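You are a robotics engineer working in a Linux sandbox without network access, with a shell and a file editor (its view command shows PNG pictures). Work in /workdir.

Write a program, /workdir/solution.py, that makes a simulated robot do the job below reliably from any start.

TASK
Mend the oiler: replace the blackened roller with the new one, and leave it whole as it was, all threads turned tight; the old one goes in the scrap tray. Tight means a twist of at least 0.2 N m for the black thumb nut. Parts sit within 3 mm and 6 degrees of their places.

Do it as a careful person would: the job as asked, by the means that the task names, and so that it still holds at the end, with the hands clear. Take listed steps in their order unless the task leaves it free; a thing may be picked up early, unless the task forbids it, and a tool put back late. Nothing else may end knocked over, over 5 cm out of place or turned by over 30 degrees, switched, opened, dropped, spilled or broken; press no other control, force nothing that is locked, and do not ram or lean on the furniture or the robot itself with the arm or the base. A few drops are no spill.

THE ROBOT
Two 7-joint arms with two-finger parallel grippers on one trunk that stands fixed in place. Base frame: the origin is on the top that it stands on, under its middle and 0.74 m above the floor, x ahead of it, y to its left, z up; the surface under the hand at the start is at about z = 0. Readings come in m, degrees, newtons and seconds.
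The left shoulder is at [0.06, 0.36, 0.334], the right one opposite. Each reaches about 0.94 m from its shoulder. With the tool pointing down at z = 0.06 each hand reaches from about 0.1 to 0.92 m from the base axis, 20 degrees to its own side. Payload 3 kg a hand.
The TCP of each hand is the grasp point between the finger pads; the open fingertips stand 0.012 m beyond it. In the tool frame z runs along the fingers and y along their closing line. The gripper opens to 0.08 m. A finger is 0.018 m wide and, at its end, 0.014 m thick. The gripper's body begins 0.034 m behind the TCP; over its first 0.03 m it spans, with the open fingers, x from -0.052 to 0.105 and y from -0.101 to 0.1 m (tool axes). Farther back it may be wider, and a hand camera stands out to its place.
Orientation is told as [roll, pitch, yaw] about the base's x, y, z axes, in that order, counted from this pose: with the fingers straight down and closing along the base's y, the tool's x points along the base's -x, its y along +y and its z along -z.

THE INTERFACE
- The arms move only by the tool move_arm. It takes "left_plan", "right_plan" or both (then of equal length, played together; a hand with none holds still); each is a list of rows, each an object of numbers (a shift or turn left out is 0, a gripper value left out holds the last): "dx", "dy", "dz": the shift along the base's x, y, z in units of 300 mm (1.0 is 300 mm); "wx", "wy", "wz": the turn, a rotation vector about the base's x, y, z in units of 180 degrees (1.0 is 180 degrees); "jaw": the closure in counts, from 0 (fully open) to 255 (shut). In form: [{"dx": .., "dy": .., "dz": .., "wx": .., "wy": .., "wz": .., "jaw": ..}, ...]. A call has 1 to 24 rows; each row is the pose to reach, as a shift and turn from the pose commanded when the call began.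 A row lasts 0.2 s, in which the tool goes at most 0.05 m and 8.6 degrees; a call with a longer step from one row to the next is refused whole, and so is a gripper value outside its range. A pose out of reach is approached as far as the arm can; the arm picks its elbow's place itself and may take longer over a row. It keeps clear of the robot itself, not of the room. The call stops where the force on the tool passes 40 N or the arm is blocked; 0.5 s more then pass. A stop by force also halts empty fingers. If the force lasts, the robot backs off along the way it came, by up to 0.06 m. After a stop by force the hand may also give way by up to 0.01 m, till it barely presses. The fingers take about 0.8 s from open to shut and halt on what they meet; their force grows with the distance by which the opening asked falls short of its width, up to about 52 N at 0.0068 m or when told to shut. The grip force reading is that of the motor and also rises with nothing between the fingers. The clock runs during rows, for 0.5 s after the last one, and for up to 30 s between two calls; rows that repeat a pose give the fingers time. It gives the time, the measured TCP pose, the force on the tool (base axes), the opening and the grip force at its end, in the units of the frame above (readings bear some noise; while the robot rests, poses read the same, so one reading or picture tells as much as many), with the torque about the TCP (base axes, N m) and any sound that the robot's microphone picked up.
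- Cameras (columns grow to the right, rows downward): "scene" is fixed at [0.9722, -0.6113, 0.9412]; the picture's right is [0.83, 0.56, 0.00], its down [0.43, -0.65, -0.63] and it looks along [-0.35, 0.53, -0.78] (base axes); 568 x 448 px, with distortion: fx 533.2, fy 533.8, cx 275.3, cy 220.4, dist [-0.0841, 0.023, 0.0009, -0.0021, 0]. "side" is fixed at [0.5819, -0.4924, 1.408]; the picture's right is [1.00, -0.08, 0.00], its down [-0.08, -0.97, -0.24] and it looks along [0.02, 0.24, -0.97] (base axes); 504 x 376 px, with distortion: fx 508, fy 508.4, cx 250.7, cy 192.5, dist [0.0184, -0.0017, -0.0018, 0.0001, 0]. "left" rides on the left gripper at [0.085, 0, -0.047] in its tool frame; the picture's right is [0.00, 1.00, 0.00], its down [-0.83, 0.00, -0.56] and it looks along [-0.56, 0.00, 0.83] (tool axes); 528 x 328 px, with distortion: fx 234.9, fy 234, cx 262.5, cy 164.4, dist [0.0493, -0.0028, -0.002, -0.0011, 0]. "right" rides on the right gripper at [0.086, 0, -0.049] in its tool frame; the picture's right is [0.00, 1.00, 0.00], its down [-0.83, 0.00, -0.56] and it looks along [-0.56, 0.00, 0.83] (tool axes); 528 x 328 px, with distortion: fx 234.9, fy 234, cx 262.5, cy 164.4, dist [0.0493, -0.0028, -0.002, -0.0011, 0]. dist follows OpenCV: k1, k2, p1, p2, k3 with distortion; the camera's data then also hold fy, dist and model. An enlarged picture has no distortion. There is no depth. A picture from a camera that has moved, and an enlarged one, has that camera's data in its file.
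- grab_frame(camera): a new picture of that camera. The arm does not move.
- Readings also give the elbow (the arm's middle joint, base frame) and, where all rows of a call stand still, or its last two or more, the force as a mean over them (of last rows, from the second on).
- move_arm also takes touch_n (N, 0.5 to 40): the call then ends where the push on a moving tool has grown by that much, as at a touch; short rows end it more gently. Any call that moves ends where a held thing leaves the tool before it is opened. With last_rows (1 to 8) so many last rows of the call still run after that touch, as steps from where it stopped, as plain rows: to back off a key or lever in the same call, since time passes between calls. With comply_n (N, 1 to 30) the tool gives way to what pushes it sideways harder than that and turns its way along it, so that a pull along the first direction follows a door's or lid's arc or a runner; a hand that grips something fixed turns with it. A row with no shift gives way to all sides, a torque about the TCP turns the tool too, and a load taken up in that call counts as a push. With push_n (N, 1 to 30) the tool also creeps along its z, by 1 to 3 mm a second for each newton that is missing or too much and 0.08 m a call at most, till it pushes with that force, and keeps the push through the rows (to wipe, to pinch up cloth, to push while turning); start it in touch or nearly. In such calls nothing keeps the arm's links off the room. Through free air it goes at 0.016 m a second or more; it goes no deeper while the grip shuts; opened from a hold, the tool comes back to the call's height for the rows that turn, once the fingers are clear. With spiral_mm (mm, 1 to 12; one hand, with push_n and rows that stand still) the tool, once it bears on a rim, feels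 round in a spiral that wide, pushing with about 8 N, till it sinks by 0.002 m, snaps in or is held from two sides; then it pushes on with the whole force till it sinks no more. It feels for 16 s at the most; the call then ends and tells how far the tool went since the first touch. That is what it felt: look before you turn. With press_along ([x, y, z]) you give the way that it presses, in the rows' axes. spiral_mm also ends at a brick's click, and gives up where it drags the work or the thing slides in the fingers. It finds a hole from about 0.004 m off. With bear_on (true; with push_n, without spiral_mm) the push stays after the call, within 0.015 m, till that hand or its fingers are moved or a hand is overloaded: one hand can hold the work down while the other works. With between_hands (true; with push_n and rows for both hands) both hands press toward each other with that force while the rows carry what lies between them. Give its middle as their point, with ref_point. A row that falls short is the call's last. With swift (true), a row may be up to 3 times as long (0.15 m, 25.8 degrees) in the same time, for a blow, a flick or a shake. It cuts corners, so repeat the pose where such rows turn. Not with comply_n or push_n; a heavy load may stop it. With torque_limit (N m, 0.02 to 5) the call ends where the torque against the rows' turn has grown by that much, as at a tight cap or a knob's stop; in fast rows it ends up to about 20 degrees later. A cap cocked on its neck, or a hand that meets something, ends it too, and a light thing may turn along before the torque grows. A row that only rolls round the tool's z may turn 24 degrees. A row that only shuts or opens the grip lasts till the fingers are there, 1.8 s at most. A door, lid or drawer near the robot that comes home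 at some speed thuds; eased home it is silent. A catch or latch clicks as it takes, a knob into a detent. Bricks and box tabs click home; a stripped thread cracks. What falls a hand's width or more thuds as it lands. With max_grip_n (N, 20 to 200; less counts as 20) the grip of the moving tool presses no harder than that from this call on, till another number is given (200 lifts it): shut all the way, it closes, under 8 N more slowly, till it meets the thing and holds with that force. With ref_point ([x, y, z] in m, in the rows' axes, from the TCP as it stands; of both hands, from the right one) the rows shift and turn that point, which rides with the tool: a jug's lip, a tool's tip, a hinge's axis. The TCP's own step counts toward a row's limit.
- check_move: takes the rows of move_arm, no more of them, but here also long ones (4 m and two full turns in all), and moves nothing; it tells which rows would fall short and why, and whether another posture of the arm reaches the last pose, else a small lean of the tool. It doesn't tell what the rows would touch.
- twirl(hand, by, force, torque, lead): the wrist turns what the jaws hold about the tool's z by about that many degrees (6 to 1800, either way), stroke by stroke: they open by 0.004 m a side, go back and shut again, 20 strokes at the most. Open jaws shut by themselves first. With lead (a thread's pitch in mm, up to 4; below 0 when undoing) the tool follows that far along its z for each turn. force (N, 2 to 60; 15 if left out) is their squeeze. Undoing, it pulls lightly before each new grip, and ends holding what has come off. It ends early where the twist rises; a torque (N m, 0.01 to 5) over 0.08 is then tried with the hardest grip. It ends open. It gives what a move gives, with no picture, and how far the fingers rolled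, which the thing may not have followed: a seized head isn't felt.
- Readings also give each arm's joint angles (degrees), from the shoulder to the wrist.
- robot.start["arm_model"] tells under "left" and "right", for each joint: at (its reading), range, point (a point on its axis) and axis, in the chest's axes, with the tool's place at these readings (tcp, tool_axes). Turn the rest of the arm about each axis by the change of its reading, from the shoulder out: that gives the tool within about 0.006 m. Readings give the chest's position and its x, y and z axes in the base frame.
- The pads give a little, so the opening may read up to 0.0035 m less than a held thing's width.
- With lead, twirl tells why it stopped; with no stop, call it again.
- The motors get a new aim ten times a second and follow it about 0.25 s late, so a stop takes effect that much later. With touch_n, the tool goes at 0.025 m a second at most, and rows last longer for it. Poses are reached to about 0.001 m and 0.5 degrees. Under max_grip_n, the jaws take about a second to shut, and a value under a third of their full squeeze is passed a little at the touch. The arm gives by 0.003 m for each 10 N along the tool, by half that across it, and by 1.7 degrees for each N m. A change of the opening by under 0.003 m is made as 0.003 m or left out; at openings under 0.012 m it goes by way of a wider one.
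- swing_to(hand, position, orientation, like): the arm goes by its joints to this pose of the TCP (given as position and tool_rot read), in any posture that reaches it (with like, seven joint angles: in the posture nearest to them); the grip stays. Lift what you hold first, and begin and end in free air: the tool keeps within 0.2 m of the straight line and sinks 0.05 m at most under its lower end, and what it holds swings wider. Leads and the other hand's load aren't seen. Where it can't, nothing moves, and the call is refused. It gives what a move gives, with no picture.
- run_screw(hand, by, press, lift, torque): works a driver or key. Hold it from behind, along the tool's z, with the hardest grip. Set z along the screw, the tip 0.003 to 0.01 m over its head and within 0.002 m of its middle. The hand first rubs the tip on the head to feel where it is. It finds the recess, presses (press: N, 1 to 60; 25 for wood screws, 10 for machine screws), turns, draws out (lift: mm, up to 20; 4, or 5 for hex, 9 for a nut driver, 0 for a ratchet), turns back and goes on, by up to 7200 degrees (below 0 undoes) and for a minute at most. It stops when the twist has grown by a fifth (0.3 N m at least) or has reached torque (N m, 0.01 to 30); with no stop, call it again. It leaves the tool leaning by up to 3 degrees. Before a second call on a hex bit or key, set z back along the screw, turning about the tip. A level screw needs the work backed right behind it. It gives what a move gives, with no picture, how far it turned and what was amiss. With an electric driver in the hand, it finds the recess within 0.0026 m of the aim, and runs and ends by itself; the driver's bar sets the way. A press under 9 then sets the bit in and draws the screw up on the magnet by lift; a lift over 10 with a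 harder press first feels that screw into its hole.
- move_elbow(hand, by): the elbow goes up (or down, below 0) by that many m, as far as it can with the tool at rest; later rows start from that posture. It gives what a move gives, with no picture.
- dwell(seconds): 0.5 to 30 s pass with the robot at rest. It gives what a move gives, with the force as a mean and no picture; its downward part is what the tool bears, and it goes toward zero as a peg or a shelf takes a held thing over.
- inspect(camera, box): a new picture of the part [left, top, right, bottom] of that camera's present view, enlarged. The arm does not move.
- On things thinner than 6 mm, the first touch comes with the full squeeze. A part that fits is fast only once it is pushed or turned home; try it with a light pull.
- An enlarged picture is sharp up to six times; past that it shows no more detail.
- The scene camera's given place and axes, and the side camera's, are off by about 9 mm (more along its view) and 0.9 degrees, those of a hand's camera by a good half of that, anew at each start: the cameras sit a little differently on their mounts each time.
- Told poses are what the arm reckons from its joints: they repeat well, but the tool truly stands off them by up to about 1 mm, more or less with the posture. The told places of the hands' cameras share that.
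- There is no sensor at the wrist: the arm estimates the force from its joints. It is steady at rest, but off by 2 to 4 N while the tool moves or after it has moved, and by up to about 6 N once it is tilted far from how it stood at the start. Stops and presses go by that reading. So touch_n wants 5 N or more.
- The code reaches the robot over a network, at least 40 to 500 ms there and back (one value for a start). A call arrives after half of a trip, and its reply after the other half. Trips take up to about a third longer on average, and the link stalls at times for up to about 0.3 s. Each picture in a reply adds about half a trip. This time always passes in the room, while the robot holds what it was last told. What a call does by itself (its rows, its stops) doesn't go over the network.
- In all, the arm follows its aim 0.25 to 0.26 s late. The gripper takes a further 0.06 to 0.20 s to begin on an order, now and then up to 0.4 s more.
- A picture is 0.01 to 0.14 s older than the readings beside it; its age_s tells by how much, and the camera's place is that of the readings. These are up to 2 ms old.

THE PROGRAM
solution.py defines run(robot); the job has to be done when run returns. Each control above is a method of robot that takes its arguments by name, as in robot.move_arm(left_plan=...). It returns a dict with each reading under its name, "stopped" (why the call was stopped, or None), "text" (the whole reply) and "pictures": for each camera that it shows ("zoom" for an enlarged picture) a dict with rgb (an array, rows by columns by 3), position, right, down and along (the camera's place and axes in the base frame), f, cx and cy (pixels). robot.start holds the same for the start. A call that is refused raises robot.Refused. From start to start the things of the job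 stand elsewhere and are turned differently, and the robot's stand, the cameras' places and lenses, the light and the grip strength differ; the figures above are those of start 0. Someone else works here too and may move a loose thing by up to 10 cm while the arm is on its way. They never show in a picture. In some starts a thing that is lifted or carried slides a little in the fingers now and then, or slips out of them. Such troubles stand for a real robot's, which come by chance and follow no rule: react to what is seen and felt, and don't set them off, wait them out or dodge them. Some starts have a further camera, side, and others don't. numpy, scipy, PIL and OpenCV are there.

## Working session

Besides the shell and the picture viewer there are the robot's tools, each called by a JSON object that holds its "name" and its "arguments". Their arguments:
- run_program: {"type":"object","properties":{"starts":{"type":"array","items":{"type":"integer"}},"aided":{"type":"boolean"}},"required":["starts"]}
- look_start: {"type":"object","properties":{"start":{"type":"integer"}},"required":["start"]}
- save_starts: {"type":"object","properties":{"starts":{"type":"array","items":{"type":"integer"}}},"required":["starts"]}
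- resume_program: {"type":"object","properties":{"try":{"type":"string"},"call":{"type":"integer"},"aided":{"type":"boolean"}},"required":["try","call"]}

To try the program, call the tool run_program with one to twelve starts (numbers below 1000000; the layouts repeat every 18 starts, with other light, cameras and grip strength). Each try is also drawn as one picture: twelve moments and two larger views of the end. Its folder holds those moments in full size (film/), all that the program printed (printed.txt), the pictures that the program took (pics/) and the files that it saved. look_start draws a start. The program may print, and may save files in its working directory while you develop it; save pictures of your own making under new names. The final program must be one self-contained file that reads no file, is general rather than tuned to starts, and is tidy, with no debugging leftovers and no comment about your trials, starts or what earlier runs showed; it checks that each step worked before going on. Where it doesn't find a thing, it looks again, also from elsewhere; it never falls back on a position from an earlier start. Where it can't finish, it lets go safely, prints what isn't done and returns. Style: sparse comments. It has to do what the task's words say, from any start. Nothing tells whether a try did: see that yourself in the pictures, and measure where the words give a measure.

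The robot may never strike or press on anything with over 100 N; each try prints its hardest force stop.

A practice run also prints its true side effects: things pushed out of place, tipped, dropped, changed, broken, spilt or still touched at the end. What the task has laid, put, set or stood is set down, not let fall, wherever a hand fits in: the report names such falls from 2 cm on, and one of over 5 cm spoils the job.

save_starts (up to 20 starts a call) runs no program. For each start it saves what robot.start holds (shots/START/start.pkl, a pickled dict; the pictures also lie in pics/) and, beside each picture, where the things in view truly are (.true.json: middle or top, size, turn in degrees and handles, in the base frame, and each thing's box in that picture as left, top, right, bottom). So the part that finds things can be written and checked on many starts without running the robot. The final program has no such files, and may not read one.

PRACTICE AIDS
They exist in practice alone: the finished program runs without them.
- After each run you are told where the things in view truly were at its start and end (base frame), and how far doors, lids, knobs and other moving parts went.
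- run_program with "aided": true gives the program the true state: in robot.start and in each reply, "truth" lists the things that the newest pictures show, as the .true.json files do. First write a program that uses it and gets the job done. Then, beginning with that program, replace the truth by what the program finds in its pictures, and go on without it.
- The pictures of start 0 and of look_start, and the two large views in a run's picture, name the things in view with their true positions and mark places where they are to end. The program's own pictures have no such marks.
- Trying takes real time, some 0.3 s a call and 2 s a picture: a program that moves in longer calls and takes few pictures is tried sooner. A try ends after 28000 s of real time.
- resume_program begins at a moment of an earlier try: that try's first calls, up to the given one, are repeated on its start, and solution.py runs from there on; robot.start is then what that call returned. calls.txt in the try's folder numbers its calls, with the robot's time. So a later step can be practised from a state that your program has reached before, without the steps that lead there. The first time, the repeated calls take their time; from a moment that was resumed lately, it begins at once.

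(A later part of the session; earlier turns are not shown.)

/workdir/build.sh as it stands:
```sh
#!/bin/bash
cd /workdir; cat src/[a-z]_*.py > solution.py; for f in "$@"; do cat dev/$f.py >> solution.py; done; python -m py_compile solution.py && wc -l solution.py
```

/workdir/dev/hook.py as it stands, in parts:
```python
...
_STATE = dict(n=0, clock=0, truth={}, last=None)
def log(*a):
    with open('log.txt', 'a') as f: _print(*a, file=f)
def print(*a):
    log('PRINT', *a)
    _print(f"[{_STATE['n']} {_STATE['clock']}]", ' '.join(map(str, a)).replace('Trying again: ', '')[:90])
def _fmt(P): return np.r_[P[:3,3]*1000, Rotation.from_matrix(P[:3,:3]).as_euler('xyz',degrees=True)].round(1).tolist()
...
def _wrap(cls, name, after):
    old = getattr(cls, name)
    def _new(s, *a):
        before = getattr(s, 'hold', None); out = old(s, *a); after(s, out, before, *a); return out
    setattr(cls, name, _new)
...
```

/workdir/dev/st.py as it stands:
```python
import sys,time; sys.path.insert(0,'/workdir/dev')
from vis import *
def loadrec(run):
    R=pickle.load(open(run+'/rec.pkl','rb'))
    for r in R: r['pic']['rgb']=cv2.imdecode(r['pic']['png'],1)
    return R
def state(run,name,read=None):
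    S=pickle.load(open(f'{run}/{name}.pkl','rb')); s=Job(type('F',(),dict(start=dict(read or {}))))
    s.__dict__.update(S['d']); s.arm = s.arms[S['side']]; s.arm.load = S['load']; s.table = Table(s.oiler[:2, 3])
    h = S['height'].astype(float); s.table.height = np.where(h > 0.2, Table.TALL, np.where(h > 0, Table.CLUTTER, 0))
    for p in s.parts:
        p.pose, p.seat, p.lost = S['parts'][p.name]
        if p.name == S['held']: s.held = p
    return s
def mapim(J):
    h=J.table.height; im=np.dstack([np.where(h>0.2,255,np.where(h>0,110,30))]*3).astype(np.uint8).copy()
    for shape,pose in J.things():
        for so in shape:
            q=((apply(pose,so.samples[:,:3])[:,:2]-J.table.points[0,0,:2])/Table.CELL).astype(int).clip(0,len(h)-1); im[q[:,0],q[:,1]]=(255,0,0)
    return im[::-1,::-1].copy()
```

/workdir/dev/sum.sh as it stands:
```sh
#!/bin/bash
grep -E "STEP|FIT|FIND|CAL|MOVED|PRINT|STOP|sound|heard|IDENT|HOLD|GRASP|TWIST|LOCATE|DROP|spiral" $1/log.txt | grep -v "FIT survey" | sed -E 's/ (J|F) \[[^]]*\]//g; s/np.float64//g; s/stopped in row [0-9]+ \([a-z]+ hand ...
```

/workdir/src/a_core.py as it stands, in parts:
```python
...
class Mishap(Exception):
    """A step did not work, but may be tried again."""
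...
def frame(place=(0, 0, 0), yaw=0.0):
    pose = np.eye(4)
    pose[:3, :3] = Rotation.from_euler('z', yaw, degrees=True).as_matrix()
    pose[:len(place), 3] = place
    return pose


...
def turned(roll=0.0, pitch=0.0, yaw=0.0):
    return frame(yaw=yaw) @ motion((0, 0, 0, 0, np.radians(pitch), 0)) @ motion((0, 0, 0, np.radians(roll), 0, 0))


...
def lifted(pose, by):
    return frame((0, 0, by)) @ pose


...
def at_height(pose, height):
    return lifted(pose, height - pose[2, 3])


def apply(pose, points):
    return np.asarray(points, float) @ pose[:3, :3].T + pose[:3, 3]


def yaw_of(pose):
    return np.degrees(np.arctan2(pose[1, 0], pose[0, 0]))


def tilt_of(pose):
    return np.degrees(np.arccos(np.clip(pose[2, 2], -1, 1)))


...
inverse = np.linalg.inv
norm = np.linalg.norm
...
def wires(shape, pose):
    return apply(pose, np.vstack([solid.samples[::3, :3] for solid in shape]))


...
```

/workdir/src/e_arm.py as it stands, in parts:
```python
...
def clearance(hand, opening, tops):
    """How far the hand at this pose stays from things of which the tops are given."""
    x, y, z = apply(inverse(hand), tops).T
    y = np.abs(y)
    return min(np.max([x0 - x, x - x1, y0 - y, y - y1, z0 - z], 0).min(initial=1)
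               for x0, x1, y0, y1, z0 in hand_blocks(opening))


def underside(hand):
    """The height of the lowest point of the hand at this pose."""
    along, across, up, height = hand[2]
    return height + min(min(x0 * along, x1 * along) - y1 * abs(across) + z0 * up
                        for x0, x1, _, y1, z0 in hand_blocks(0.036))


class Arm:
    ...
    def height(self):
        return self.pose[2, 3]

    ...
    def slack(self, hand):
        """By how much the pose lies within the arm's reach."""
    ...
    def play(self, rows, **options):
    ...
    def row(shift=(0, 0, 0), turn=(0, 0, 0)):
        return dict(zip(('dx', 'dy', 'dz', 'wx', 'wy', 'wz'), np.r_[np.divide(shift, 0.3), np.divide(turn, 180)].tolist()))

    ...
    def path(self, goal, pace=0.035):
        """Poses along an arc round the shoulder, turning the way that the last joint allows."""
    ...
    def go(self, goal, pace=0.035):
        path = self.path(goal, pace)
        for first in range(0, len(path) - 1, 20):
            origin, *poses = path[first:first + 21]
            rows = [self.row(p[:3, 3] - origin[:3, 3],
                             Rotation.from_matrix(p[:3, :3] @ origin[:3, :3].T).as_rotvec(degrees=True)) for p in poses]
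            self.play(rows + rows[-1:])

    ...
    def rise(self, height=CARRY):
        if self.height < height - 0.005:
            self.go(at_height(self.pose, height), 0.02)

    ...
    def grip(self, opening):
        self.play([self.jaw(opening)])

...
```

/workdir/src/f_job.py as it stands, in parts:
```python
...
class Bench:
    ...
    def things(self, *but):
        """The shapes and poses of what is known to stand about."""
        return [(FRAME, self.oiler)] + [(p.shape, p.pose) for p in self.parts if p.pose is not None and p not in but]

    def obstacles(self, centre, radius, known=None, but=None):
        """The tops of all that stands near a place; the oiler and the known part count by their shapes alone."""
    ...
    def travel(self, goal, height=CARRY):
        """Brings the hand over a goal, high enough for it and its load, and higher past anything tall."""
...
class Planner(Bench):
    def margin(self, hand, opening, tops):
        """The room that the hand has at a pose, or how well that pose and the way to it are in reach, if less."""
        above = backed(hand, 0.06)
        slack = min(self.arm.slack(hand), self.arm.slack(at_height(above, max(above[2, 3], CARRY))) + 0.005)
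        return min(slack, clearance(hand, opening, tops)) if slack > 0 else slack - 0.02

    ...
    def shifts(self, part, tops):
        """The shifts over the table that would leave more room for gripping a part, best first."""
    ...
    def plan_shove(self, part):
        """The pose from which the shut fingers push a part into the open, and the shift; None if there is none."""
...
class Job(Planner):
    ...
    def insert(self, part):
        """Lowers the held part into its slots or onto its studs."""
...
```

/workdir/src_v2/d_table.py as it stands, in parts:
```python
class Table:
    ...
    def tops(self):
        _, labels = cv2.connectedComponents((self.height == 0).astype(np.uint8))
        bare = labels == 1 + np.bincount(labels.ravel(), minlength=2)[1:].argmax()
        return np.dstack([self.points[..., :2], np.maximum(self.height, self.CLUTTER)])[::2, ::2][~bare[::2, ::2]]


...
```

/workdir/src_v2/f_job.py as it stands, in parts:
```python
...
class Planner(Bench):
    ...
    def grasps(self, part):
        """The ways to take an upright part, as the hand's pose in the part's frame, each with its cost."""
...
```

```bash
cd /workdir; cat > dev/inject2.py <<'E'
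# ======== tight-place injection
_DROP = dict(rng=None)
_lift = Job.lift
def _lift2(s, part, hold):
    rng = _DROP['rng'] = _DROP['rng'] or np.random.default_rng(int(abs(s.mount[0, 3]) * 1e7))
    _lift(s, part, hold)
    step = _STATE.get('step')
    if step in _DROP or rng.random() > _CHANCE.get(step, 0) or tilt_of(hold) > 5: return
    _DROP[step] = 1
    arm = s.arm
    others = s.obstacles(s.oiler[:2, 3], 0.4)
    near = KDTree(np.vstack([s.table.tops()[:0], *[wires(*t) for t in s.things()]])[:, :2])
    for _ in range(300):
        y = rng.choice([-1, 1]) * rng.uniform(0.052, 0.075 if part in s.nuts else 0.09)
        pose = s.oiler @ frame((rng.uniform(-0.025, 0.025), y), rng.uniform(-12, 12) + rng.choice([0, 180]))
        roll = rng.choice([0, 0, 40, -40]) if part is s.wick else 0
        hand = pose @ turned(roll=roll) @ inverse(s.hold)
        if near.query(wires(part.shape, pose)[:, :2])[0].min() > 0.003 and arm.slack(at_height(hand, 0.1)) > 0.005: break
    z = next(z for z in np.arange(0.02, 0.3, 0.005) if clearance(at_height(hand, z), part.opening, others) > 0.006 and underside(at_height(hand, z)) > 0.004)
    s.travel(hand); arm.go(at_height(hand, z))
    log('DROPPED', part.name, _fmt(inverse(s.oiler) @ arm.pose @ s.hold))
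    load, arm.load = arm.load, None
    arm.grip(part.opening); arm.play([arm.row()] * 3); arm.rise(); arm.grip(0); arm.load = load
    raise Mishap('injected')
Job.lift = _lift2
_CHANCE = {0: 0.3, 1: 0.3, 2: 0.3, 3: 0.3, 4: 0.2, 5: 0.4, 6: 0.2, 7: 0.7, 8: 0.8, 9: 0.4, 10: 0.4, 11: 0.3}
Job.tighten = lambda s, nut: True
E
cat >> dev/hook.py <<'E'
_wrap(Planner, 'plan_shove', lambda s, o, b, part: log('   SHOVE', part.name, o and (_fmt(o[0]), o[1].round(3).tolist())))
E
sed -i 's/LOCATE|DROP/LOCATE|SHOVE|DROP/' dev/sum.sh; ./build.sh hook inject2
```

```text
1518 solution.py
```

{"name": "run_program", "arguments": {"starts": [76,77,78,79,80,81], "aided": true}}

```text
start 76: the program ran to its end; ended at 2025 s after 725 calls; force stops 0; side effects: none; picture: runs/021_start76/film.png
truly, at the start (base frame, m): new roller middle [0.56, -0.07, 0.015], turned -165.0 degrees; yellow upper roller middle [0.6, -0.145, 0.06], turned 0.0 degrees; red wick bar middle [0.6, -0.145, 0.082], turned 0.0 degrees; oiler bridge middle [0.6, -0.145, 0.115], turned 0.0 degrees; black thumb nut middle [0.543, -0.163, 0.107], turned 0.0 degrees; black thumb nut middle [0.657, -0.127, 0.107], turned 0.0 degrees; blackened roller middle [0.6, -0.145, 0.03], turned 0.0 degrees; scrap tray top [0.865, -0.03, 0.004], turned 0.0 degrees; oiler leaflet middle [0.475, 0.226, 0.133], turned -10.0 degrees
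truly, at the end (base frame, m): new roller middle [0.603, -0.145, 0.03], turned -180.0 degrees; yellow upper roller middle [0.603, -0.145, 0.06], turned 0.0 degrees; red wick bar middle [0.575, -0.198, 0.008], turned -176.0 degrees; oiler bridge middle [0.495, -0.281, 0.023], turned 0.0 degrees; black thumb nut middle [0.629, -0.264, 0.007], turned -82.0 degrees; black thumb nut middle [0.705, -0.265, 0.007], turned -39.0 degrees; blackened roller middle [0.855, -0.029, 0.019], turned -180.0 degrees; scrap tray top [0.865, -0.03, 0.004], turned 0.0 degrees; grey parts tray middle [0.335, -0.075, 0.008], turned 0.0 degrees; wooden roller rest middle [0.84, -0.16, 0.016], turned 0.0 degrees
[103 282.5] injected
[214 532.5] the fingers did not get all the way down
[235 592.2] the fingers did not get all the way down
[256 656.8] the fingers did not get all the way down
[278 727.5] the fingers did not get all the way down
[299 789.8] the fingers did not get all the way down
[321 860.8] the fingers did not get all the way down
[342 925.3] the fingers did not get all the way down
[364 993.5] the fingers did not get all the way down
[387 1060.5] the fingers did not get all the way down
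[410 1127.2] the fingers did not get all the way down
[436 1200.7] the fingers did not get all the way down
[457 1259.2] the fingers did not get all the way down
[479 1335.2] the fingers did not get all the way down
[501 1404.3] the fingers did not get all the way down
[522 1462.2] the fingers did not get all the way down
[543 1519.0] the fingers did not get all the way down
[567 1589.2] the fingers did not get all the way down
[588 1648.2] the fingers did not get all the way down
[611 1715.5] the fingers did not get all the way down
[634 1776.6] the fingers did not get all the way down
[659 1847.7] the fingers did not get all the way down
[681 1908.1] the fingers did not get all the way down
[702 1964.0] the fingers did not get all the way down
[723 2020.0] the fingers did not get all the way down
[723 2020.0] Stopped, as too many tries with the wick bar. Not done: put in the wick bar, put in the br
end 725 2024.9

start 77: the program ran to its end; ended at 1185 s after 540 calls; force stops 0; side effects: none; picture: runs/021_start77/film.png
truly, at the start (base frame, m): new roller middle [0.641, -0.248, 0.015], turned 148.0 degrees; yellow upper roller middle [0.5, -0.145, 0.06], turned 0.0 degrees; oiler bridge middle [0.5, -0.145, 0.115], turned 0.0 degrees; black thumb nut middle [0.443, -0.163, 0.107], turned 0.0 degrees; black thumb nut middle [0.557, -0.127, 0.107], turned 0.0 degrees; blackened roller middle [0.5, -0.145, 0.03], turned 0.0 degrees; scrap tray top [0.765, -0.03, 0.004], turned 0.0 degrees; oiler leaflet middle [0.395, 0.24, 0.133], turned 9.0 degrees; scrap tray middle [0.765, -0.03, 0.015], turned 0.0 degrees; wooden roller rest middle [0.74, -0.16, 0.016], turned 0.0 degrees
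truly, at the end (base frame, m): new roller middle [0.501, -0.145, 0.03], turned 0.0 degrees; yellow upper roller middle [0.5, -0.145, 0.06], turned 0.0 degrees; oiler bridge middle [0.501, -0.145, 0.115], turned 0.0 degrees; black thumb nut middle [0.443, -0.163, 0.113], turned -76.0 degrees; black thumb nut middle [0.557, -0.127, 0.113], turned 173.0 degrees; blackened roller middle [0.776, -0.027, 0.019], turned 0.0 degrees; scrap tray top [0.765, -0.03, 0.004], turned 0.0 degrees; grey parts tray middle [0.235, -0.075, 0.008], turned 0.0 degrees; wooden roller rest middle [0.74, -0.16, 0.016], turned 0.0 degrees
[53 133.1] injected
[72 182.2] the part slipped out of the fingers
[171 440.6] injected
[222 553.3] injected
[245 597.6] the part slipped out of the fingers
[289 679.6] the part slipped out of the fingers
[335 762.3] injected
[381 846.3] injected
[401 914.6] the wick bar first had to be pushed into the open
end 540 1185.0

start 78: the program ran to its end; ended at 622 s after 292 calls; force stops 0; side effects: none; picture: runs/021_start78/film.png
truly, at the start (base frame, m): new roller middle [0.582, -0.203, 0.015], turned 5.0 degrees; yellow upper roller middle [0.5, -0.145, 0.06], turned 0.0 degrees; oiler bridge middle [0.5, -0.145, 0.115], turned 0.0 degrees; black thumb nut middle [0.443, -0.163, 0.107], turned 0.0 degrees; black thumb nut middle [0.557, -0.127, 0.107], turned 0.0 degrees; blackened roller middle [0.5, -0.145, 0.03], turned 0.0 degrees; scrap tray top [0.765, -0.03, 0.004], turned 0.0 degrees; oiler leaflet middle [0.505, 0.209, 0.133], turned -4.0 degrees; scrap tray middle [0.765, -0.03, 0.015], turned 0.0 degrees
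truly, at the end (base frame, m): new roller middle [0.586, -0.231, 0.015], turned 9.0 degrees; yellow upper roller middle [0.484, 0.0, 0.015], turned -90.0 degrees; red wick bar middle [0.418, -0.278, 0.008], turned -143.0 degrees; oiler bridge middle [0.71, -0.295, 0.023], turned 0.0 degrees; black thumb nut middle [0.484, -0.309, 0.007], turned -133.0 degrees; black thumb nut middle [0.576, -0.295, 0.007], turned -84.0 degrees; blackened roller middle [0.5, -0.209, 0.015], turned 8.0 degrees; scrap tray top [0.765, -0.03, 0.004], turned 0.0 degrees; grey parts tray middle [0.235, -0.075, 0.008], turned 0.0 degrees; oiler leaflet middle [0.505, 0.209, 0.133], turned -4.0 degrees
[122 287.1] the part slipped out of the fingers
[160 358.4] injected
[291 616.5] Stopped, as the blackened roller was not found. Not done: scrap the blackened roller, put 
end 292 621.8

start 79: the program ran to its end; ended at 1162 s after 558 calls; force stops 0; side effects: none; picture: runs/021_start79/film.png
truly, at the start (base frame, m): new roller middle [0.677, -0.231, 0.015], turned -145.0 degrees; yellow upper roller middle [0.6, -0.145, 0.06], turned 0.0 degrees; red wick bar middle [0.6, -0.145, 0.082], turned 0.0 degrees; oiler bridge middle [0.6, -0.145, 0.115], turned 0.0 degrees; black thumb nut middle [0.543, -0.163, 0.107], turned 0.0 degrees; black thumb nut middle [0.657, -0.127, 0.107], turned 0.0 degrees; blackened roller middle [0.6, -0.145, 0.03], turned 0.0 degrees; scrap tray top [0.865, -0.03, 0.004], turned 0.0 degrees; oiler leaflet middle [0.662, 0.199, 0.133], turned 10.0 degrees; grey parts tray middle [0.335, -0.075, 0.008], turned 0.0 degrees
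truly, at the end (base frame, m): new roller middle [0.601, -0.145, 0.03], turned -180.0 degrees; yellow upper roller middle [0.6, -0.145, 0.06], turned 0.0 degrees; red wick bar middle [0.601, -0.145, 0.082], turned 0.0 degrees; oiler bridge middle [0.601, -0.145, 0.115], turned 0.0 degrees; black thumb nut middle [0.543, -0.163, 0.113], turned -113.0 degrees; black thumb nut middle [0.657, -0.127, 0.113], turned -51.0 degrees; blackened roller middle [0.856, -0.028, 0.019], turned -180.0 degrees; scrap tray top [0.865, -0.03, 0.004], turned 0.0 degrees; grey parts tray middle [0.335, -0.075, 0.008], turned 0.0 degrees; wooden roller rest middle [0.84, -0.16, 0.016], turned 0.0 degrees; oiler leaflet middle [0.662, 0.199, 0.133], turned 10.0 degrees
[194 430.7] injected
[216 469.5] the fingers did not get all the way down
[236 506.1] the fingers did not get all the way down
[257 554.4] the fingers did not get all the way down
[323 668.9] injected
[369 758.9] injected
[391 826.8] the wick bar first had to be pushed into the open
[456 948.7] injected
end 558 1162.2

start 80: the program ran to its end; ended at 1634 s after 681 calls; force stops 0; side effects: none; picture: runs/021_start80/film.png
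truly, at the start (base frame, m): new roller middle [0.581, -0.211, 0.015], turned -11.0 degrees; yellow upper roller middle [0.55, -0.145, 0.06], turned 0.0 degrees; oiler bridge middle [0.55, -0.145, 0.115], turned 0.0 degrees; black thumb nut middle [0.493, -0.163, 0.107], turned 0.0 degrees; black thumb nut middle [0.607, -0.127, 0.107], turned 0.0 degrees; blackened roller middle [0.55, -0.145, 0.03], turned 0.0 degrees; scrap tray top [0.815, -0.03, 0.004], turned 0.0 degrees; oiler leaflet middle [0.465, 0.169, 0.133], turned 0.0 degrees; wooden roller rest middle [0.79, -0.16, 0.016], turned 0.0 degrees
truly, at the end (base frame, m): new roller middle [0.55, -0.145, 0.03], turned 180.0 degrees; yellow upper roller middle [0.55, -0.145, 0.06], turned 0.0 degrees; red wick bar middle [0.391, -0.253, 0.066], turned 127.0 degrees; oiler bridge middle [0.573, -0.068, 0.023], turned 7.0 degrees; black thumb nut middle [0.549, -0.316, 0.007], turned -138.0 degrees; black thumb nut middle [0.474, -0.309, 0.007], turned -132.0 degrees; blackened roller middle [0.804, -0.029, 0.019], turned 180.0 degrees; scrap tray top [0.815, -0.03, 0.004], turned 0.0 degrees; wooden roller rest middle [0.79, -0.16, 0.016], turned 0.0 degrees; scrap tray middle [0.815, -0.03, 0.015], turned 0.0 degrees; oiler leaflet middle [0.465, 0.169, 0.133], turned 0.0 degrees
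[99 251.3] injected
[151 375.3] injected
[199 473.2] the new roller met something on its way down
[218 507.4] the part slipped out of the fingers
[265 594.5] injected
[312 685.0] injected
[331 749.7] the wick bar first had to be pushed into the open
[384 891.2] the wick bar met something on its way down
[393 906.9] the wick bar met something on its way down
[402 922.5] the wick bar met something on its way down
[411 938.4] the wick bar met something on its way down
[420 954.3] the wick bar met something on its way down
[429 970.1] the wick bar met something on its way down
[436 984.0] the wick bar met something on its way down
[443 998.5] the wick bar met something on its way down
[445 1003.9] the part slipped out of the fingers
[507 1176.1] the fingers missed the wick bar
[566 1332.6] the fingers missed the wick bar
[626 1497.3] the fingers missed the wick bar
[679 1618.7] Stopped, as the wick bar cannot be gripped as it lies. Not done: put in the wick bar, put 
end 681 1634.2

start 81: the program ran to its end; ended at 1445 s after 710 calls; force stops 0; side effects: none; picture: runs/021_start81/film.png
truly, at the start (base frame, m): new roller middle [0.575, -0.063, 0.015], turned 143.0 degrees; yellow upper roller middle [0.5, -0.145, 0.06], turned 0.0 degrees; red wick bar middle [0.5, -0.145, 0.082], turned 0.0 degrees; oiler bridge middle [0.5, -0.145, 0.115], turned 0.0 degrees; black thumb nut middle [0.443, -0.163, 0.107], turned 0.0 degrees; black thumb nut middle [0.557, -0.127, 0.107], turned 0.0 degrees; blackened roller middle [0.5, -0.145, 0.03], turned 0.0 degrees; scrap tray top [0.765, -0.03, 0.004], turned 0.0 degrees; oiler leaflet middle [0.518, 0.227, 0.133], turned 11.0 degrees; scrap tray middle [0.765, -0.03, 0.015], turned 0.0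 degrees
truly, at the end (base frame, m): new roller middle [0.501, -0.145, 0.03], turned 180.0 degrees; yellow upper roller middle [0.5, -0.145, 0.06], turned 0.0 degrees; red wick bar middle [0.499, -0.145, 0.082], turned 0.0 degrees; oiler bridge middle [0.501, -0.145, 0.115], turned 0.0 degrees; black thumb nut middle [0.443, -0.163, 0.113], turned -48.0 degrees; black thumb nut middle [0.557, -0.127, 0.113], turned 122.0 degrees; blackened roller middle [0.756, -0.029, 0.019], turned 180.0 degrees; scrap tray top [0.765, -0.03, 0.004], turned 0.0 degrees; wooden roller rest middle [0.74, -0.16, 0.016], turned 0.0 degrees; scrap tray middle [0.765, -0.03, 0.015], turned 0.0 degrees; oiler leaflet middle [0.518, 0.227, 0.133], turned 11.0 degrees; grey parts tray middle [0.235, -0.075, 0.008], turned 0.0 degrees
[97 228.4] injected
[208 450.8] injected
[231 494.1] the fingers did not get all the way down
[255 554.5] the yellow roller first had to be pushed into the open
[276 594.5] the fingers did not get all the way down
[297 631.9] the fingers did not get all the way down
[321 676.5] the fingers did not get all the way down
[343 722.0] the fingers did not get all the way down
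[364 765.7] the fingers did not get all the way down
[387 810.5] the fingers did not get all the way down
[408 856.3] the fingers did not get all the way down
[430 902.7] the fingers did not get all the way down
[451 946.9] the fingers did not get all the way down
[557 1119.5] injected
[630 1263.8] injected
end 710 1444.6
```

```bash
cd /workdir; dev/sum.sh runs/021_start76 200 | sed -n '/STEP 3/,/STEP 4/p' | grep -v confirm | head; echo ...;  dev/sum.sh runs/021_start76 200 | sed -n '/STEP 8/,$p' | grep -vE "confirm|LOCATE|PRINT" | head -24; echo; dev/sum.sh runs/021_start81 200 | sed -n '/STEP 7/,/STEP 8/p' | grep -vE "confirm|LOCATE|PRINT" | head -36
```

```text
STEP 3 wick bar take_off call 89
   GRASP wick bar [8.0, -0.0, 14.0, 0.0, 0.0, 180.0] hand [606.5, -145.2, 89.0, 0.0, 0.0, 179.9]
DROPPED wick bar [-11.3, -76.6, 144.3, -39.8, 0.0, -173.4]
100 278.1 take_off>pick>take>grip [0.5798, -0.2317, 0.1553] [39.5, -0.1, 6.4] Tz 0.16 op 0.0363 0.0  heard: thud
PRINT Trying again: injected
LOCATE wick bar call 104
   IDENT wick bar 0.82 [573.6, -197.6, -0.4, 0.9, 0.6, 4.0] tilt 1 err [-1.3, 0.3, -1.0] 0.0 true [0.575, -0.198, 0.008] 0
STEP 4 yellow roller take_off call 113
...
STEP 8 wick bar put_in call 202
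   GRASP wick bar [40.0, 0.0, 17.1, 0.0, -25.0, 180.0] hand [533.7, -200.5, 17.1, 0.0, -25.0, 4.0]
   GRASP wick bar [40.0, -0.0, 17.1, 0.0, -25.0, 180.0] hand [533.3, -200.3, 17.1, -0.0, -25.0, 4.1]
   SHOVE wick bar None
212 529.5 put_in>pick>take>descend>lower [0.525, -0.2006, 0.0353] [0.1, -25.3, 3.9] Tz 0.17 op 0.036 0.5 STOP  touch
213 531.0 put_in>pick>take>descend>lower [0.5252, -0.2007, 0.0348] [0.3, -25.2, 4.2] Tz 0.09 op 0.0359 0.1 STOP  touch
   IDENT wick bar 0.82 [573.6, -197.6, -0.1, 0.9, 0.5, 4.1] tilt 1 err [-1.3, 0.4, -0.6] 0.1 true [0.575, -0.198, 0.008] 0
   GRASP wick bar [40.0, 0.0, 17.1, -0.0, 25.0, -0.0] hand [533.7, -200.4, 17.1, 0.0, 25.0, -175.9]
   GRASP wick bar [40.0, -0.0, 17.1, 0.0, 25.0, -0.0] hand [533.8, -200.6, 17.1, 0.0, 25.0, -175.9]
   SHOVE wick bar None
233 589.3 put_in>pick>take>descend>lower [0.5251, -0.2011, 0.0348] [-0.1, 24.8, -175.8] Tz 0.11 op 0.0359 0.1 STOP  touch
234 590.7 put_in>pick>take>descend>lower [0.5251, -0.2009, 0.0346] [-0.1, 24.8, -175.8] Tz 0.03 op 0.0359 0.1 STOP  touch
   IDENT wick bar 0.82 [573.5, -197.7, -0.2, 0.8, 0.6, 4.0] tilt 1 err [-1.4, 0.3, -0.8] 0.0 true [0.575, -0.198, 0.008] 0
   GRASP wick bar [40.0, 0.0, 21.1, 0.0, -30.0, 180.0] hand [533.6, -200.5, 21.1, 0.0, -30.0, 4.0]
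   GRASP wick bar [40.0, -0.0, 21.1, 0.0, -30.0, 180.0] hand [533.8, -200.2, 21.1, -0.0, -30.0, 3.8]
   SHOVE wick bar None
254 653.9 put_in>pick>take>descend>lower [0.5247, -0.2007, 0.036] [0.2, -30.2, 4.5] Tz -0.12 op 0.0359 0.0 STOP  touch
255 655.3 put_in>pick>take>descend>lower [0.5244, -0.2003, 0.0349] [0.2, -30.2, 4.5] Tz 0.09 op 0.0359 0.1 STOP  touch
   IDENT wick bar 0.81 [573.6, -197.4, -0.3, -1.2, -0.6, -175.9] tilt 1 err [1.3, -0.5, -0.9] 0.1 true [0.575, -0.198, 0.008] 0
   GRASP wick bar [40.0, -0.0, 17.1, 0.0, 25.0, 0.0] hand [533.7, -200.3, 17.1, 0.0, 25.0, -175.9]
   GRASP wick bar [40.0, 0.0, 17.1, 0.0, 25.0, 0.0] hand [533.8, -200.1, 17.1, 0.0, 25.0, -175.8]
   SHOVE wick bar None
276 724.6 put_in>pick>take>descend>lower [0.5251, -0.2002, 0.0338] [0.2, 24.7, -175.8] Tz 0.03 op 0.0357 0.1 STOP  touch
277 726.0 put_in>pick>take>descend>lower [0.5251, -0.2002, 0.034] [0.2, 24.7, -175.8] Tz 0.06 op 0.0359 0.0 STOP  touch

STEP 7 yellow roller put_in call 189
   GRASP yellow roller [8.0, -0.0, 18.0, 0.0, 0.0, 180.0] hand [470.7, -339.7, 18.0, 0.0, 0.0, -0.1]
   GRASP yellow roller [8.0, -0.0, 18.0, 0.0, 0.0, 180.0] hand [470.0, -339.5, 18.0, 0.0, 0.0, -0.1]
DROPPED yellow roller [17.5, -63.8, 61.2, 0.1, -0.0, 173.6]
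   IDENT yellow roller 0.78 [483.5, -77.0, 0.9, -15.7, -0.9, 172.6] tilt 16 err [-0.2, -0.0, 0.4] -0.4 true [0.483, -0.081, 0.015] 1
   GRASP yellow roller [8.0, -0.0, 18.0, 0.0, 0.0, 180.0] hand [490.9, -82.1, 18.0, 0.0, 0.0, 172.6]
   GRASP yellow roller [8.0, -0.0, 18.0, 0.0, 0.0, 180.0] hand [490.6, -82.2, 18.0, 0.0, 0.0, 172.8]
229 491.0 put_in>pick>take>descend>lower [0.4893, -0.0823, 0.0224] [0.0, -0.1, 172.7] Tz 0.07 op 0.0416 0.4 STOP  touch
230 492.4 put_in>pick>take>descend>lower [0.4893, -0.0822, 0.0224] [0.0, -0.1, 172.7] Tz 0.04 op 0.0416 0.0 STOP  touch
   IDENT yellow roller 0.78 [482.7, -82.7, 0.6, 6.3, -0.6, 172.5] tilt 6 err [-0.1, 0.1, 0.5] -0.5 true [0.483, -0.081, 0.015] 1
   GRASP yellow roller [20.0, -0.0, 18.0, 0.0, 0.0, 180.0] hand [502.7, -83.7, 18.0, 0.0, 0.0, 172.5]
   GRASP yellow roller [20.0, -0.0, 18.0, 0.0, 0.0, 180.0] hand [502.3, -83.6, 18.0, 0.0, 0.0, 172.6]
   SHOVE yellow roller ([572.6, -85.7, 27.6, 0.0, 45.0, 37.6], [-0.045, 0.006, 0.0])
   IDENT yellow roller 0.77 [448.5, -79.6, 0.6, 5.9, 0.1, 173.5] tilt 6 err [0.3, 0.1, 0.5] -0.5 true [0.449, -0.078, 0.015] 0
   GRASP yellow roller [-40.0, 0.0, 18.0, 0.0, 0.0, 180.0] hand [408.9, -73.5, 18.0, 0.0, 0.0, 173.5]
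   GRASP yellow roller [-40.0, -0.0, 18.0, 0.0, 0.0, 180.0] hand [408.8, -73.9, 18.0, 0.0, 0.0, 173.5]
274 592.0 put_in>pick>take>descend>lower [0.4087, -0.0739, 0.0225] [0.1, 0.0, 173.4] Tz 0.12 op 0.0424 0.1 STOP  touch
275 593.3 put_in>pick>take>descend>lower [0.4087, -0.0738, 0.0225] [0.1, 0.0, 173.4] Tz 0.1 op 0.0424 0.0 STOP  touch
   IDENT yellow roller 0.77 [448.1, -83.6, 1.6, -22.0, 0.5, -6.3] tilt 22 err [-0.2, -0.3, 0.4] -0.3 true [0.449, -0.078, 0.015] 0
   GRASP yellow roller [-40.0, 0.0, 18.0, 0.0, 0.0, 0.0] hand [408.9, -73.6, 18.0, 0.0, 0.0, -6.3]
   GRASP yellow roller [-40.0, 0.0, 18.0, 0.0, 0.0, -0.0] hand [408.8, -73.3, 18.0, 0.0, 0.0, -6.9]
295 629.2 put_in>pick>take>descend>lower [0.4086, -0.0738, 0.0223] [-0.2, 0.0, -6.6] Tz 0.09 op 0.0424 0.2 STOP  touch
296 630.5 put_in>pick>take>descend>lower [0.4086, -0.0738, 0.0223] [-0.2, 0.1, -6.6] Tz 0.06 op 0.0424 0.2 STOP  touch
   IDENT yellow roller 0.77 [449.1, -75.2, 0.7, -11.1, -0.5, 173.7] tilt 11 err [0.1, 0.0, 0.4] -0.3 true [0.449, -0.078, 0.015] 0
   GRASP yellow roller [40.0, 0.0, 18.0, 0.0, 0.0, 0.0] hand [488.5, -82.5, 18.0, 0.0, 0.0, -6.3]
   GRASP yellow roller [40.0, -0.0, 18.0, 0.0, 0.0, 0.0] hand [488.9, -82.7, 18.0, 0.0, 0.0, -6.5]
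319 673.8 put_in>pick>take>descend>lower [0.4882, -0.082, 0.0226] [-0.2, -0.1, -6.9] Tz 0.16 op 0.0424 0.1 STOP  touch
320 675.1 put_in>pick>take>descend>lower [0.4883, -0.0821, 0.0226] [-0.2, -0.1, -6.9] Tz 0.07 op 0.0424 0.1 STOP  touch
   IDENT yellow roller 0.77 [448.5, -79.4, 0.6, 4.5, -0.4, 173.6] tilt 5 err [0.2, 0.3, 0.6] -0.4 true [0.449, -0.078, 0.015] 0
   GRASP yellow roller [-40.0, 0.0, 18.0, 0.0, 0.0, 180.0] hand [408.9, -73.7, 18.0, 0.0, 0.0, 173.6]
   GRASP yellow roller [-40.0, 0.0, 18.0, 0.0, 0.0, 180.0] hand [408.5, -73.7, 18.0, 0.0, 0.0, 173.6]
   SHOVE yellow roller None
341 719.3 put_in>pick>take>descend>lower [0.4087, -0.074, 0.0226] [0.0, 0.2, 173.6] Tz -0.03 op 0.0424 0.1 STOP  touch
342 720.7 put_in>pick>take>descend>lower [0.4086, -0.074, 0.0225] [0.2, 0.2, 173.6] Tz -0.03 op 0.0424 0.0 STOP  touch
   IDENT yellow roller 0.76 [448.8, -78.6, 0.6, 2.0, -0.3, 173.6] tilt 2 err [0.1, 0.1, 0.6] -0.4 true [0.449, -0.078, 0.015] 0
   GRASP yellow roller [-40.0, -0.0, 18.0, 0.0, 0.0, 0.0] hand [409.1, -73.6, 18.0, 0.0, 0.0, -6.4]
```

```bash
cd /workdir; ls runs/021_start76 | tr '\n' ' '; cat > /tmp/t.py <<'E'
import sys,time; sys.path.insert(0,'/workdir/dev')
from st import *
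run,st,name='runs/021_start76','state8','wick bar'
R=loadrec(run); J=state(run,st,R[-1]['read']); J.snags=[]
part=next(p for p in J.parts if p.name==name)
middle, own = apply(part.pose, (0, 0, part.middle)), wires(part.shape, part.pose)
tops = J.obstacles(middle, 0.3, part, part)
print([s.round(3).tolist() for s in J.shifts(part,tops)])
hands=[part.pose @ grasp for grasp, _ in grasps(part)[::3]]
an=KDTree(tops[:,:2])
for turn in (0,180,270):
    for L in (0,0.045,0.07,0.1):
        s=frame(yaw=yaw_of(part.pose)+turn)[:3,0]*L
        print(s.round(3),round(max(J.margin(frame(s)@h,part.opening,tops) for h in hands),4),(an.query((own+s)[:,:2])[0]<0.003).sum())
cv2.imwrite('/tmp/a.png',cv2.resize(mapim(J),None,fx=2,fy=2,interpolation=0))
E
python /tmp/t.py
```

```text
calls.txt film film.png log.txt pics printed.txt rec.pkl solution.py state0.pkl state1.pkl state2.pkl state3.pkl state4.pkl state5.pkl state6.pkl state7.pkl state8.pkl stateF.pkl stateL104.pkl stateL216.pkl stateL237.pkl stateL258.pkl stateL280.pkl stateL301.pkl stateL323.pkl stateL344.pkl stateL366.pkl stateL389.pkl stateL412.pkl stateL438.pkl stateL459.pkl stateL481.pkl stateL503.pkl stateL524.pkl stateL545.pkl stateL569.pkl stateL590.pkl stateL613.pkl stateL636.pkl stateL661.pkl stateL683.pkl stateL704.pkl [[-0.07, -0.005, -0.0], [-0.1, -0.007, -0.0], [-0.045, -0.003, -0.0]]
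[-0. -0. -0.] -0.0059 10
[-0.045 -0.003 -0.   ] 0.0012 0
[-0.07  -0.005 -0.   ] 0.0064 0
[-0.1   -0.007 -0.   ] 0.0041 3
[0. 0. 0.] -0.0059 10
[0.045 0.003 0.   ] -0.0132 41
[0.07  0.005 0.   ] 0.0032 55
[0.1   0.007 0.   ] 0.002 46
[-0.  0.  0.] -0.0059 10
[-0.003  0.045  0.   ] -0.0036 148
[-0.005  0.07   0.   ] -0.0037 92
[-0.007  0.1    0.   ] -0.0083 90
```

View /tmp/a.png

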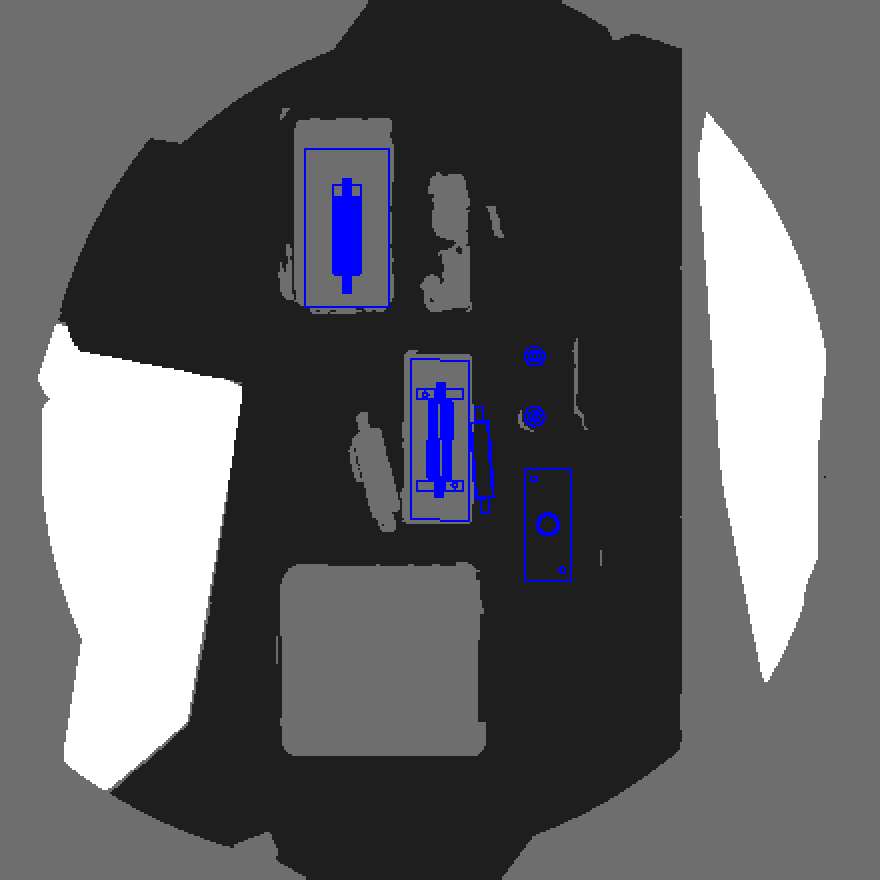

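```bash
cd /workdir; cat >> /tmp/t.py <<'E'
print(J.plan_shove(part))
J.table.height[(J.table.height<0.1)&(norm(J.table.points[...,:2]-J.oiler[:2,3],axis=2)<0.25)]=0
t0=time.time(); p=J.plan_shove(part); print(p and (fmt(p[0]),p[1]),time.time()-t0)
tops = J.obstacles(middle, 0.3, part, part)
for lean in (20,25,28,32,36):
  for aside in (0.005,0.01,0.014):
    hand=J.oiler@frame((0,-0.05-aside),90)@turned(pitch=-lean); hand=lifted(hand,0.003-underside(hand))
    print(lean,aside,round(hand[2,3],3),[round(clearance(frame((d,0,0))@hand,0,tops)*1000) for d in np.arange(0.07,-0.02,-0.01)], round(clearance(frame((0.04,0,0))@hand,0,own)*1000))
E
python /tmp/t.py | tail -17; dev/sum.sh runs/021_start78 200 | sed -n '/STEP 5/,$p' | grep -vE "confirm|PRINT" | head -14;  dev/sum.sh runs/021_start80 200 | sed -n '/STEP 8/,$p' | grep -vE "confirm|LOCATE" | cut -c1-170 | head -50
```

```text
None
None 6.082139015197754
20 0.005 0.018 [-5, -5, -5, -5, 4, 5, 5, 5, 5] -5
20 0.01 0.018 [-1, -1, -1, -1, 4, 10, 10, 10, 10] -5
20 0.014 0.018 [1, 1, 1, 1, 4, 13, 13, 13, 13] -1
25 0.005 0.018 [-1, -1, -1, -1, 4, 4, 4, 4, 4] -5
25 0.01 0.018 [3, 3, 3, 3, 4, 8, 8, 8, 8] -5
25 0.014 0.018 [7, 7, 7, 7, 7, 12, 10, 10, 10] -2
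28 0.005 0.018 [1, 1, 1, 1, 4, 5, 5, 5, 5] -5
28 0.01 0.018 [6, 6, 6, 6, 6, 7, 7, 7, 7] -5
28 0.014 0.018 [9, 9, 9, 9, 9, 9, 9, 7, 7] -2
32 0.005 0.026 [5, 5, 5, 5, 6, -4, -6, -6, -6] -2
32 0.01 0.026 [9, 9, 9, 9, 6, -4, -10, -10, -10] 1
32 0.014 0.026 [11, 11, 11, 11, 6, -4, -12, -12, -12] 1
36 0.005 0.034 [3, 3, 3, 3, 2, -4, -7, -7, -7] 4
36 0.01 0.034 [-2, -2, -2, -2, -2, -3, -5, -5, -5] 4
36 0.014 0.034 [-5, -5, -5, -5, -5, -5, -5, -5, -5] 5
STEP 5 blackened roller throw_out call 145
   GRASP blackened roller [-12.0, 0.0, 18.0, 0.0, 0.0, 0.0] hand [487.9, -144.9, 33.0, 0.0, 0.0, -0.1]
DROPPED blackened roller [0.1, -61.3, 61.7, -0.3, -0.2, 5.8]
LOCATE blackened roller call 161
   IDENT blackened roller 0.25 [500.1, -144.8, 18.2, -2.5, -0.8, -1.0] tilt 3 err [-0.9, 64.0, 21.0] -9.0 true [0.5, -0.209, 0.015] 15
   IDENT blackened roller 0.24 [498.4, -144.8, 18.5, -6.1, 1.3, 0.9] tilt 6 err [-0.7, 63.5, 25.3] -7.1 true [0.5, -0.209, 0.015] 15
   IDENT blackened roller 0.22 [502.3, -203.4, 146.5, 10.3, -1.9, 2.7] tilt 11 err [6.9, 29.0, 143.3] -5.3 true [0.5, -0.209, 0.015] 15
   IDENT blackened roller 0.24 [501.2, -146.6, 18.8, -13.8, -3.2, -2.4] tilt 14 err [-1.2, 59.7, 33.6] -10.4 true [0.5, -0.209, 0.015] 15
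   IDENT blackened roller 0.25 [503.7, -201.3, 140.3, -13.8, -11.6, 3.6] tilt 18 err [29.3, -21.8, 135.2] -4.4 true [0.5, -0.209, 0.015] 15
   IDENT blackened roller 0.28 [499.8, -140.4, 13.4, 3.7, -1.9, -1.8] tilt 4 err [-2.5, 68.3, 9.0] -9.8 true [0.5, -0.209, 0.015] 15
   IDENT blackened roller 0.26 [500.7, -210.9, 147.0, -27.7, 1.5, 5.0] tilt 28 err [-2.9, -63.0, 131.0] -3.0 true [0.5, -0.209, 0.015] 15
   IDENT blackened roller 0.2 [498.0, -197.9, 146.0, 21.0, -0.5, 5.4] tilt 21 err [0.1, 57.6, 133.3] -2.6 true [0.5, -0.209, 0.015] 15
   IDENT blackened roller 0.42 [508.6, -209.3, 159.0, 9.4, 5.9, 14.0] tilt 11 err [-6.5, 21.2, 157.5] 6.0 true [0.5, -0.209, 0.015] 15
   IDENT blackened roller 0.31 [496.9, -149.5, 3.5, 24.7, 8.4, -7.2] tilt 26 err [-8.8, 47.9, -21.3] -15.2 true [0.5, -0.209, 0.015] 15
STEP 8 wick bar put_in call 294
   GRASP wick bar [20.0, -0.0, 14.0, 0.0, 0.0, 180.0] hand [699.1, -265.1, 14.0, 0.0, 0.0, -89.8]
   GRASP wick bar [8.0, -0.0, 14.0, 0.0, 0.0, 180.0] hand [695.8, -276.5, 14.0, 0.0, 0.0, -91.3]
DROPPED wick bar [-14.7, -70.3, 122.9, 40.0, 0.3, -171.4]
PRINT Trying again: injected
   IDENT wick bar 0.69 [521.1, -222.6, 16.6, -179.7, -0.2, 171.9] tilt 180
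   GRASP wick bar [40.0, -0.1, -2.1, 180.0, -25.0, -0.0] hand [481.5, -217.0, 18.8, 0.3, 24.8, 172.0]
   SHOVE wick bar ([436.9, -210.7, 19.3, 0.0, -20.0, 81.9], [0.099, -0.014, 0.0])
PRINT Trying again: the wick bar first had to be pushed into the open
   IDENT wick bar 0.7 [613.6, -235.1, 16.3, -179.3, 0.1, 171.9] tilt 179
   GRASP wick bar [-10.0, -0.2, -2.9, 180.0, -45.0, 180.0] hand [623.5, -236.6, 19.2, -1.0, 44.9, -8.9]
   HOLD wick bar [-1.7, -0.2, 5.7, -0.0, 0.3, 0.3] err [-2.4, -0.2, -5.7] -17.9 true [0.393, -0.257, 0.194] 90
356 827.4 put_in>park>set_down>lower [0.3992, -0.2651, 0.0754] [-0.1, -45.4, 126.1] Tz -0.29 op 0.0232 39.9 STOP  touch
357 828.8 put_in>park>set_down>lower [0.3993, -0.2649, 0.0754] [-0.1, -45.4, 126.1] Tz -0.21 op 0.0232 40.2 STOP  touch
   IDENT wick bar 0.68 [397.4, -260.9, 66.8, -48.3, 89.8, 78.6] tilt 90 err [-0.8, -0.6, 1.0] -48.4 true [0.393, -0.256, 0.066] 90
   GRASP wick bar [-40.0, 0.0, 9.0, 0.0, 45.0, 180.0] hand [392.0, -253.8, 106.8, 0.2, -44.8, -53.3]
   HOLD wick bar [-0.9, -0.2, 0.6, -0.0, -0.7, -0.1] err [-0.5, 0.3, 1.2] -72.1 true [0.394, -0.255, 0.163] 90
383 890.0 put_in>park>set_down>lower [0.3922, -0.2541, 0.1068] [0.6, -44.8, -53.3] Tz 0.13 op 0.024 40.0 STOP  touch
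384 891.2 put_in>park>set_down>lower [0.392, -0.2539, 0.1068] [0.5, -44.8, -53.3] Tz 0.13 op 0.024 39.8 STOP  touch
PRINT Trying again: the wick bar met something on its way down
   HOLD wick bar [0.1, 0.1, 0.1, -0.0, -0.1, 0.0] err [-0.5, -0.4, 1.6] -87.5 true [0.393, -0.256, 0.16] 90
392 905.7 put_in>park>set_down>lower [0.3921, -0.2539, 0.1068] [0.6, -44.8, -53.3] Tz -0.22 op 0.024 40.0 STOP  touch
393 906.9 put_in>park>set_down>lower [0.3922, -0.2538, 0.1068] [0.5, -44.8, -53.3] Tz -0.16 op 0.024 40.0 STOP  touch
PRINT Trying again: the wick bar met something on its way down
   HOLD wick bar [-0.2, -0.1, 0.1, 0.0, 0.1, 0.0] err [-0.5, -0.4, 1.3] 83.7 true [0.393, -0.256, 0.158] 90
401 921.4 put_in>park>set_down>lower [0.3925, -0.2538, 0.1067] [0.6, -44.8, -53.3] Tz -0.5 op 0.024 39.5 STOP  touch
402 922.5 put_in>park>set_down>lower [0.3925, -0.2538, 0.1067] [0.5, -44.8, -53.3] Tz -0.47 op 0.024 39.7 STOP  touch
PRINT Trying again: the wick bar met something on its way down
   HOLD wick bar [-0.3, -0.0, 0.1, -0.0, -0.1, -0.0] err [-0.5, -0.2, 1.7] 70.5 true [0.393, -0.256, 0.163] 90
410 937.2 put_in>park>set_down>lower [0.3919, -0.2542, 0.1067] [0.6, -44.9, -53.3] Tz -0.47 op 0.024 39.9 STOP  touch
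411 938.4 put_in>park>set_down>lower [0.3919, -0.2542, 0.1067] [0.5, -44.8, -53.3] Tz -0.38 op 0.024 39.8 STOP  touch
PRINT Trying again: the wick bar met something on its way down
   HOLD wick bar [0.3, 0.2, -0.1, -0.0, -0.1, 0.1] err [-0.8, -0.2, 1.3] 58.1 true [0.393, -0.256, 0.16] 90
419 953.1 put_in>park>set_down>lower [0.3918, -0.2539, 0.1067] [0.6, -44.8, -53.3] Tz -0.2 op 0.024 40.1 STOP  touch
420 954.3 put_in>park>set_down>lower [0.3918, -0.2539, 0.1067] [0.5, -44.8, -53.3] Tz -0.24 op 0.024 40.4 STOP  touch
PRINT Trying again: the wick bar met something on its way down
   HOLD wick bar [-0.5, -0.0, 0.2, 0.0, -0.1, -0.0] err [-0.3, -0.4, 1.7] 55.2 true [0.393, -0.256, 0.158] 90
428 968.9 put_in>park>set_down>lower [0.3922, -0.2541, 0.1067] [0.6, -44.8, -53.3] Tz -0.25 op 0.024 40.2 STOP  touch
429 970.1 put_in>park>set_down>lower [0.392, -0.254, 0.1067] [0.5, -44.8, -53.3] Tz -0.19 op 0.024 40.1 STOP  touch
PRINT Trying again: the wick bar met something on its way down
   HOLD wick bar [0.1, -0.1, 0.1, 0.0, 0.1, 0.0] err [-0.5, 0.0, 1.5] 57.4 true [0.393, -0.256, 0.158] 90
435 982.8 put_in>park>set_down>lower [0.3916, -0.2543, 0.1065] [0.6, -44.8, -53.3] Tz -0.1 op 0.024 39.5 STOP  touch
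436 984.0 put_in>park>set_down>lower [0.3917, -0.2543, 0.1065] [0.5, -44.8, -53.3] Tz -0.17 op 0.024 39.6 STOP  touch
PRINT Trying again: the wick bar met something on its way down
   HOLD wick bar [0.2, 0.1, -0.1, 0.0, 0.1, -0.0] err [-0.5, -0.5, 1.5] 58.7 true [0.392, -0.256, 0.166] 90
442 997.3 put_in>park>set_down>lower [0.3916, -0.2543, 0.1066] [0.6, -44.8, -53.3] Tz -0.06 op 0.024 39.7 STOP  touch
443 998.5 put_in>park>set_down>lower [0.3915, -0.2543, 0.1065] [0.5, -44.8, -53.3] Tz -0.13 op 0.024 40.5 STOP  touch
PRINT Trying again: the wick bar met something on its way down
445 1003.9 put_in>park>travel>rise>go [0.3909, -0.2544, 0.2072] [0.6, -44.7, -53.2] Tz -0.29 op 0.0 29.6 STOP  the held thing left the tool
PRINT Trying again: the part slipped out of the fingers
```

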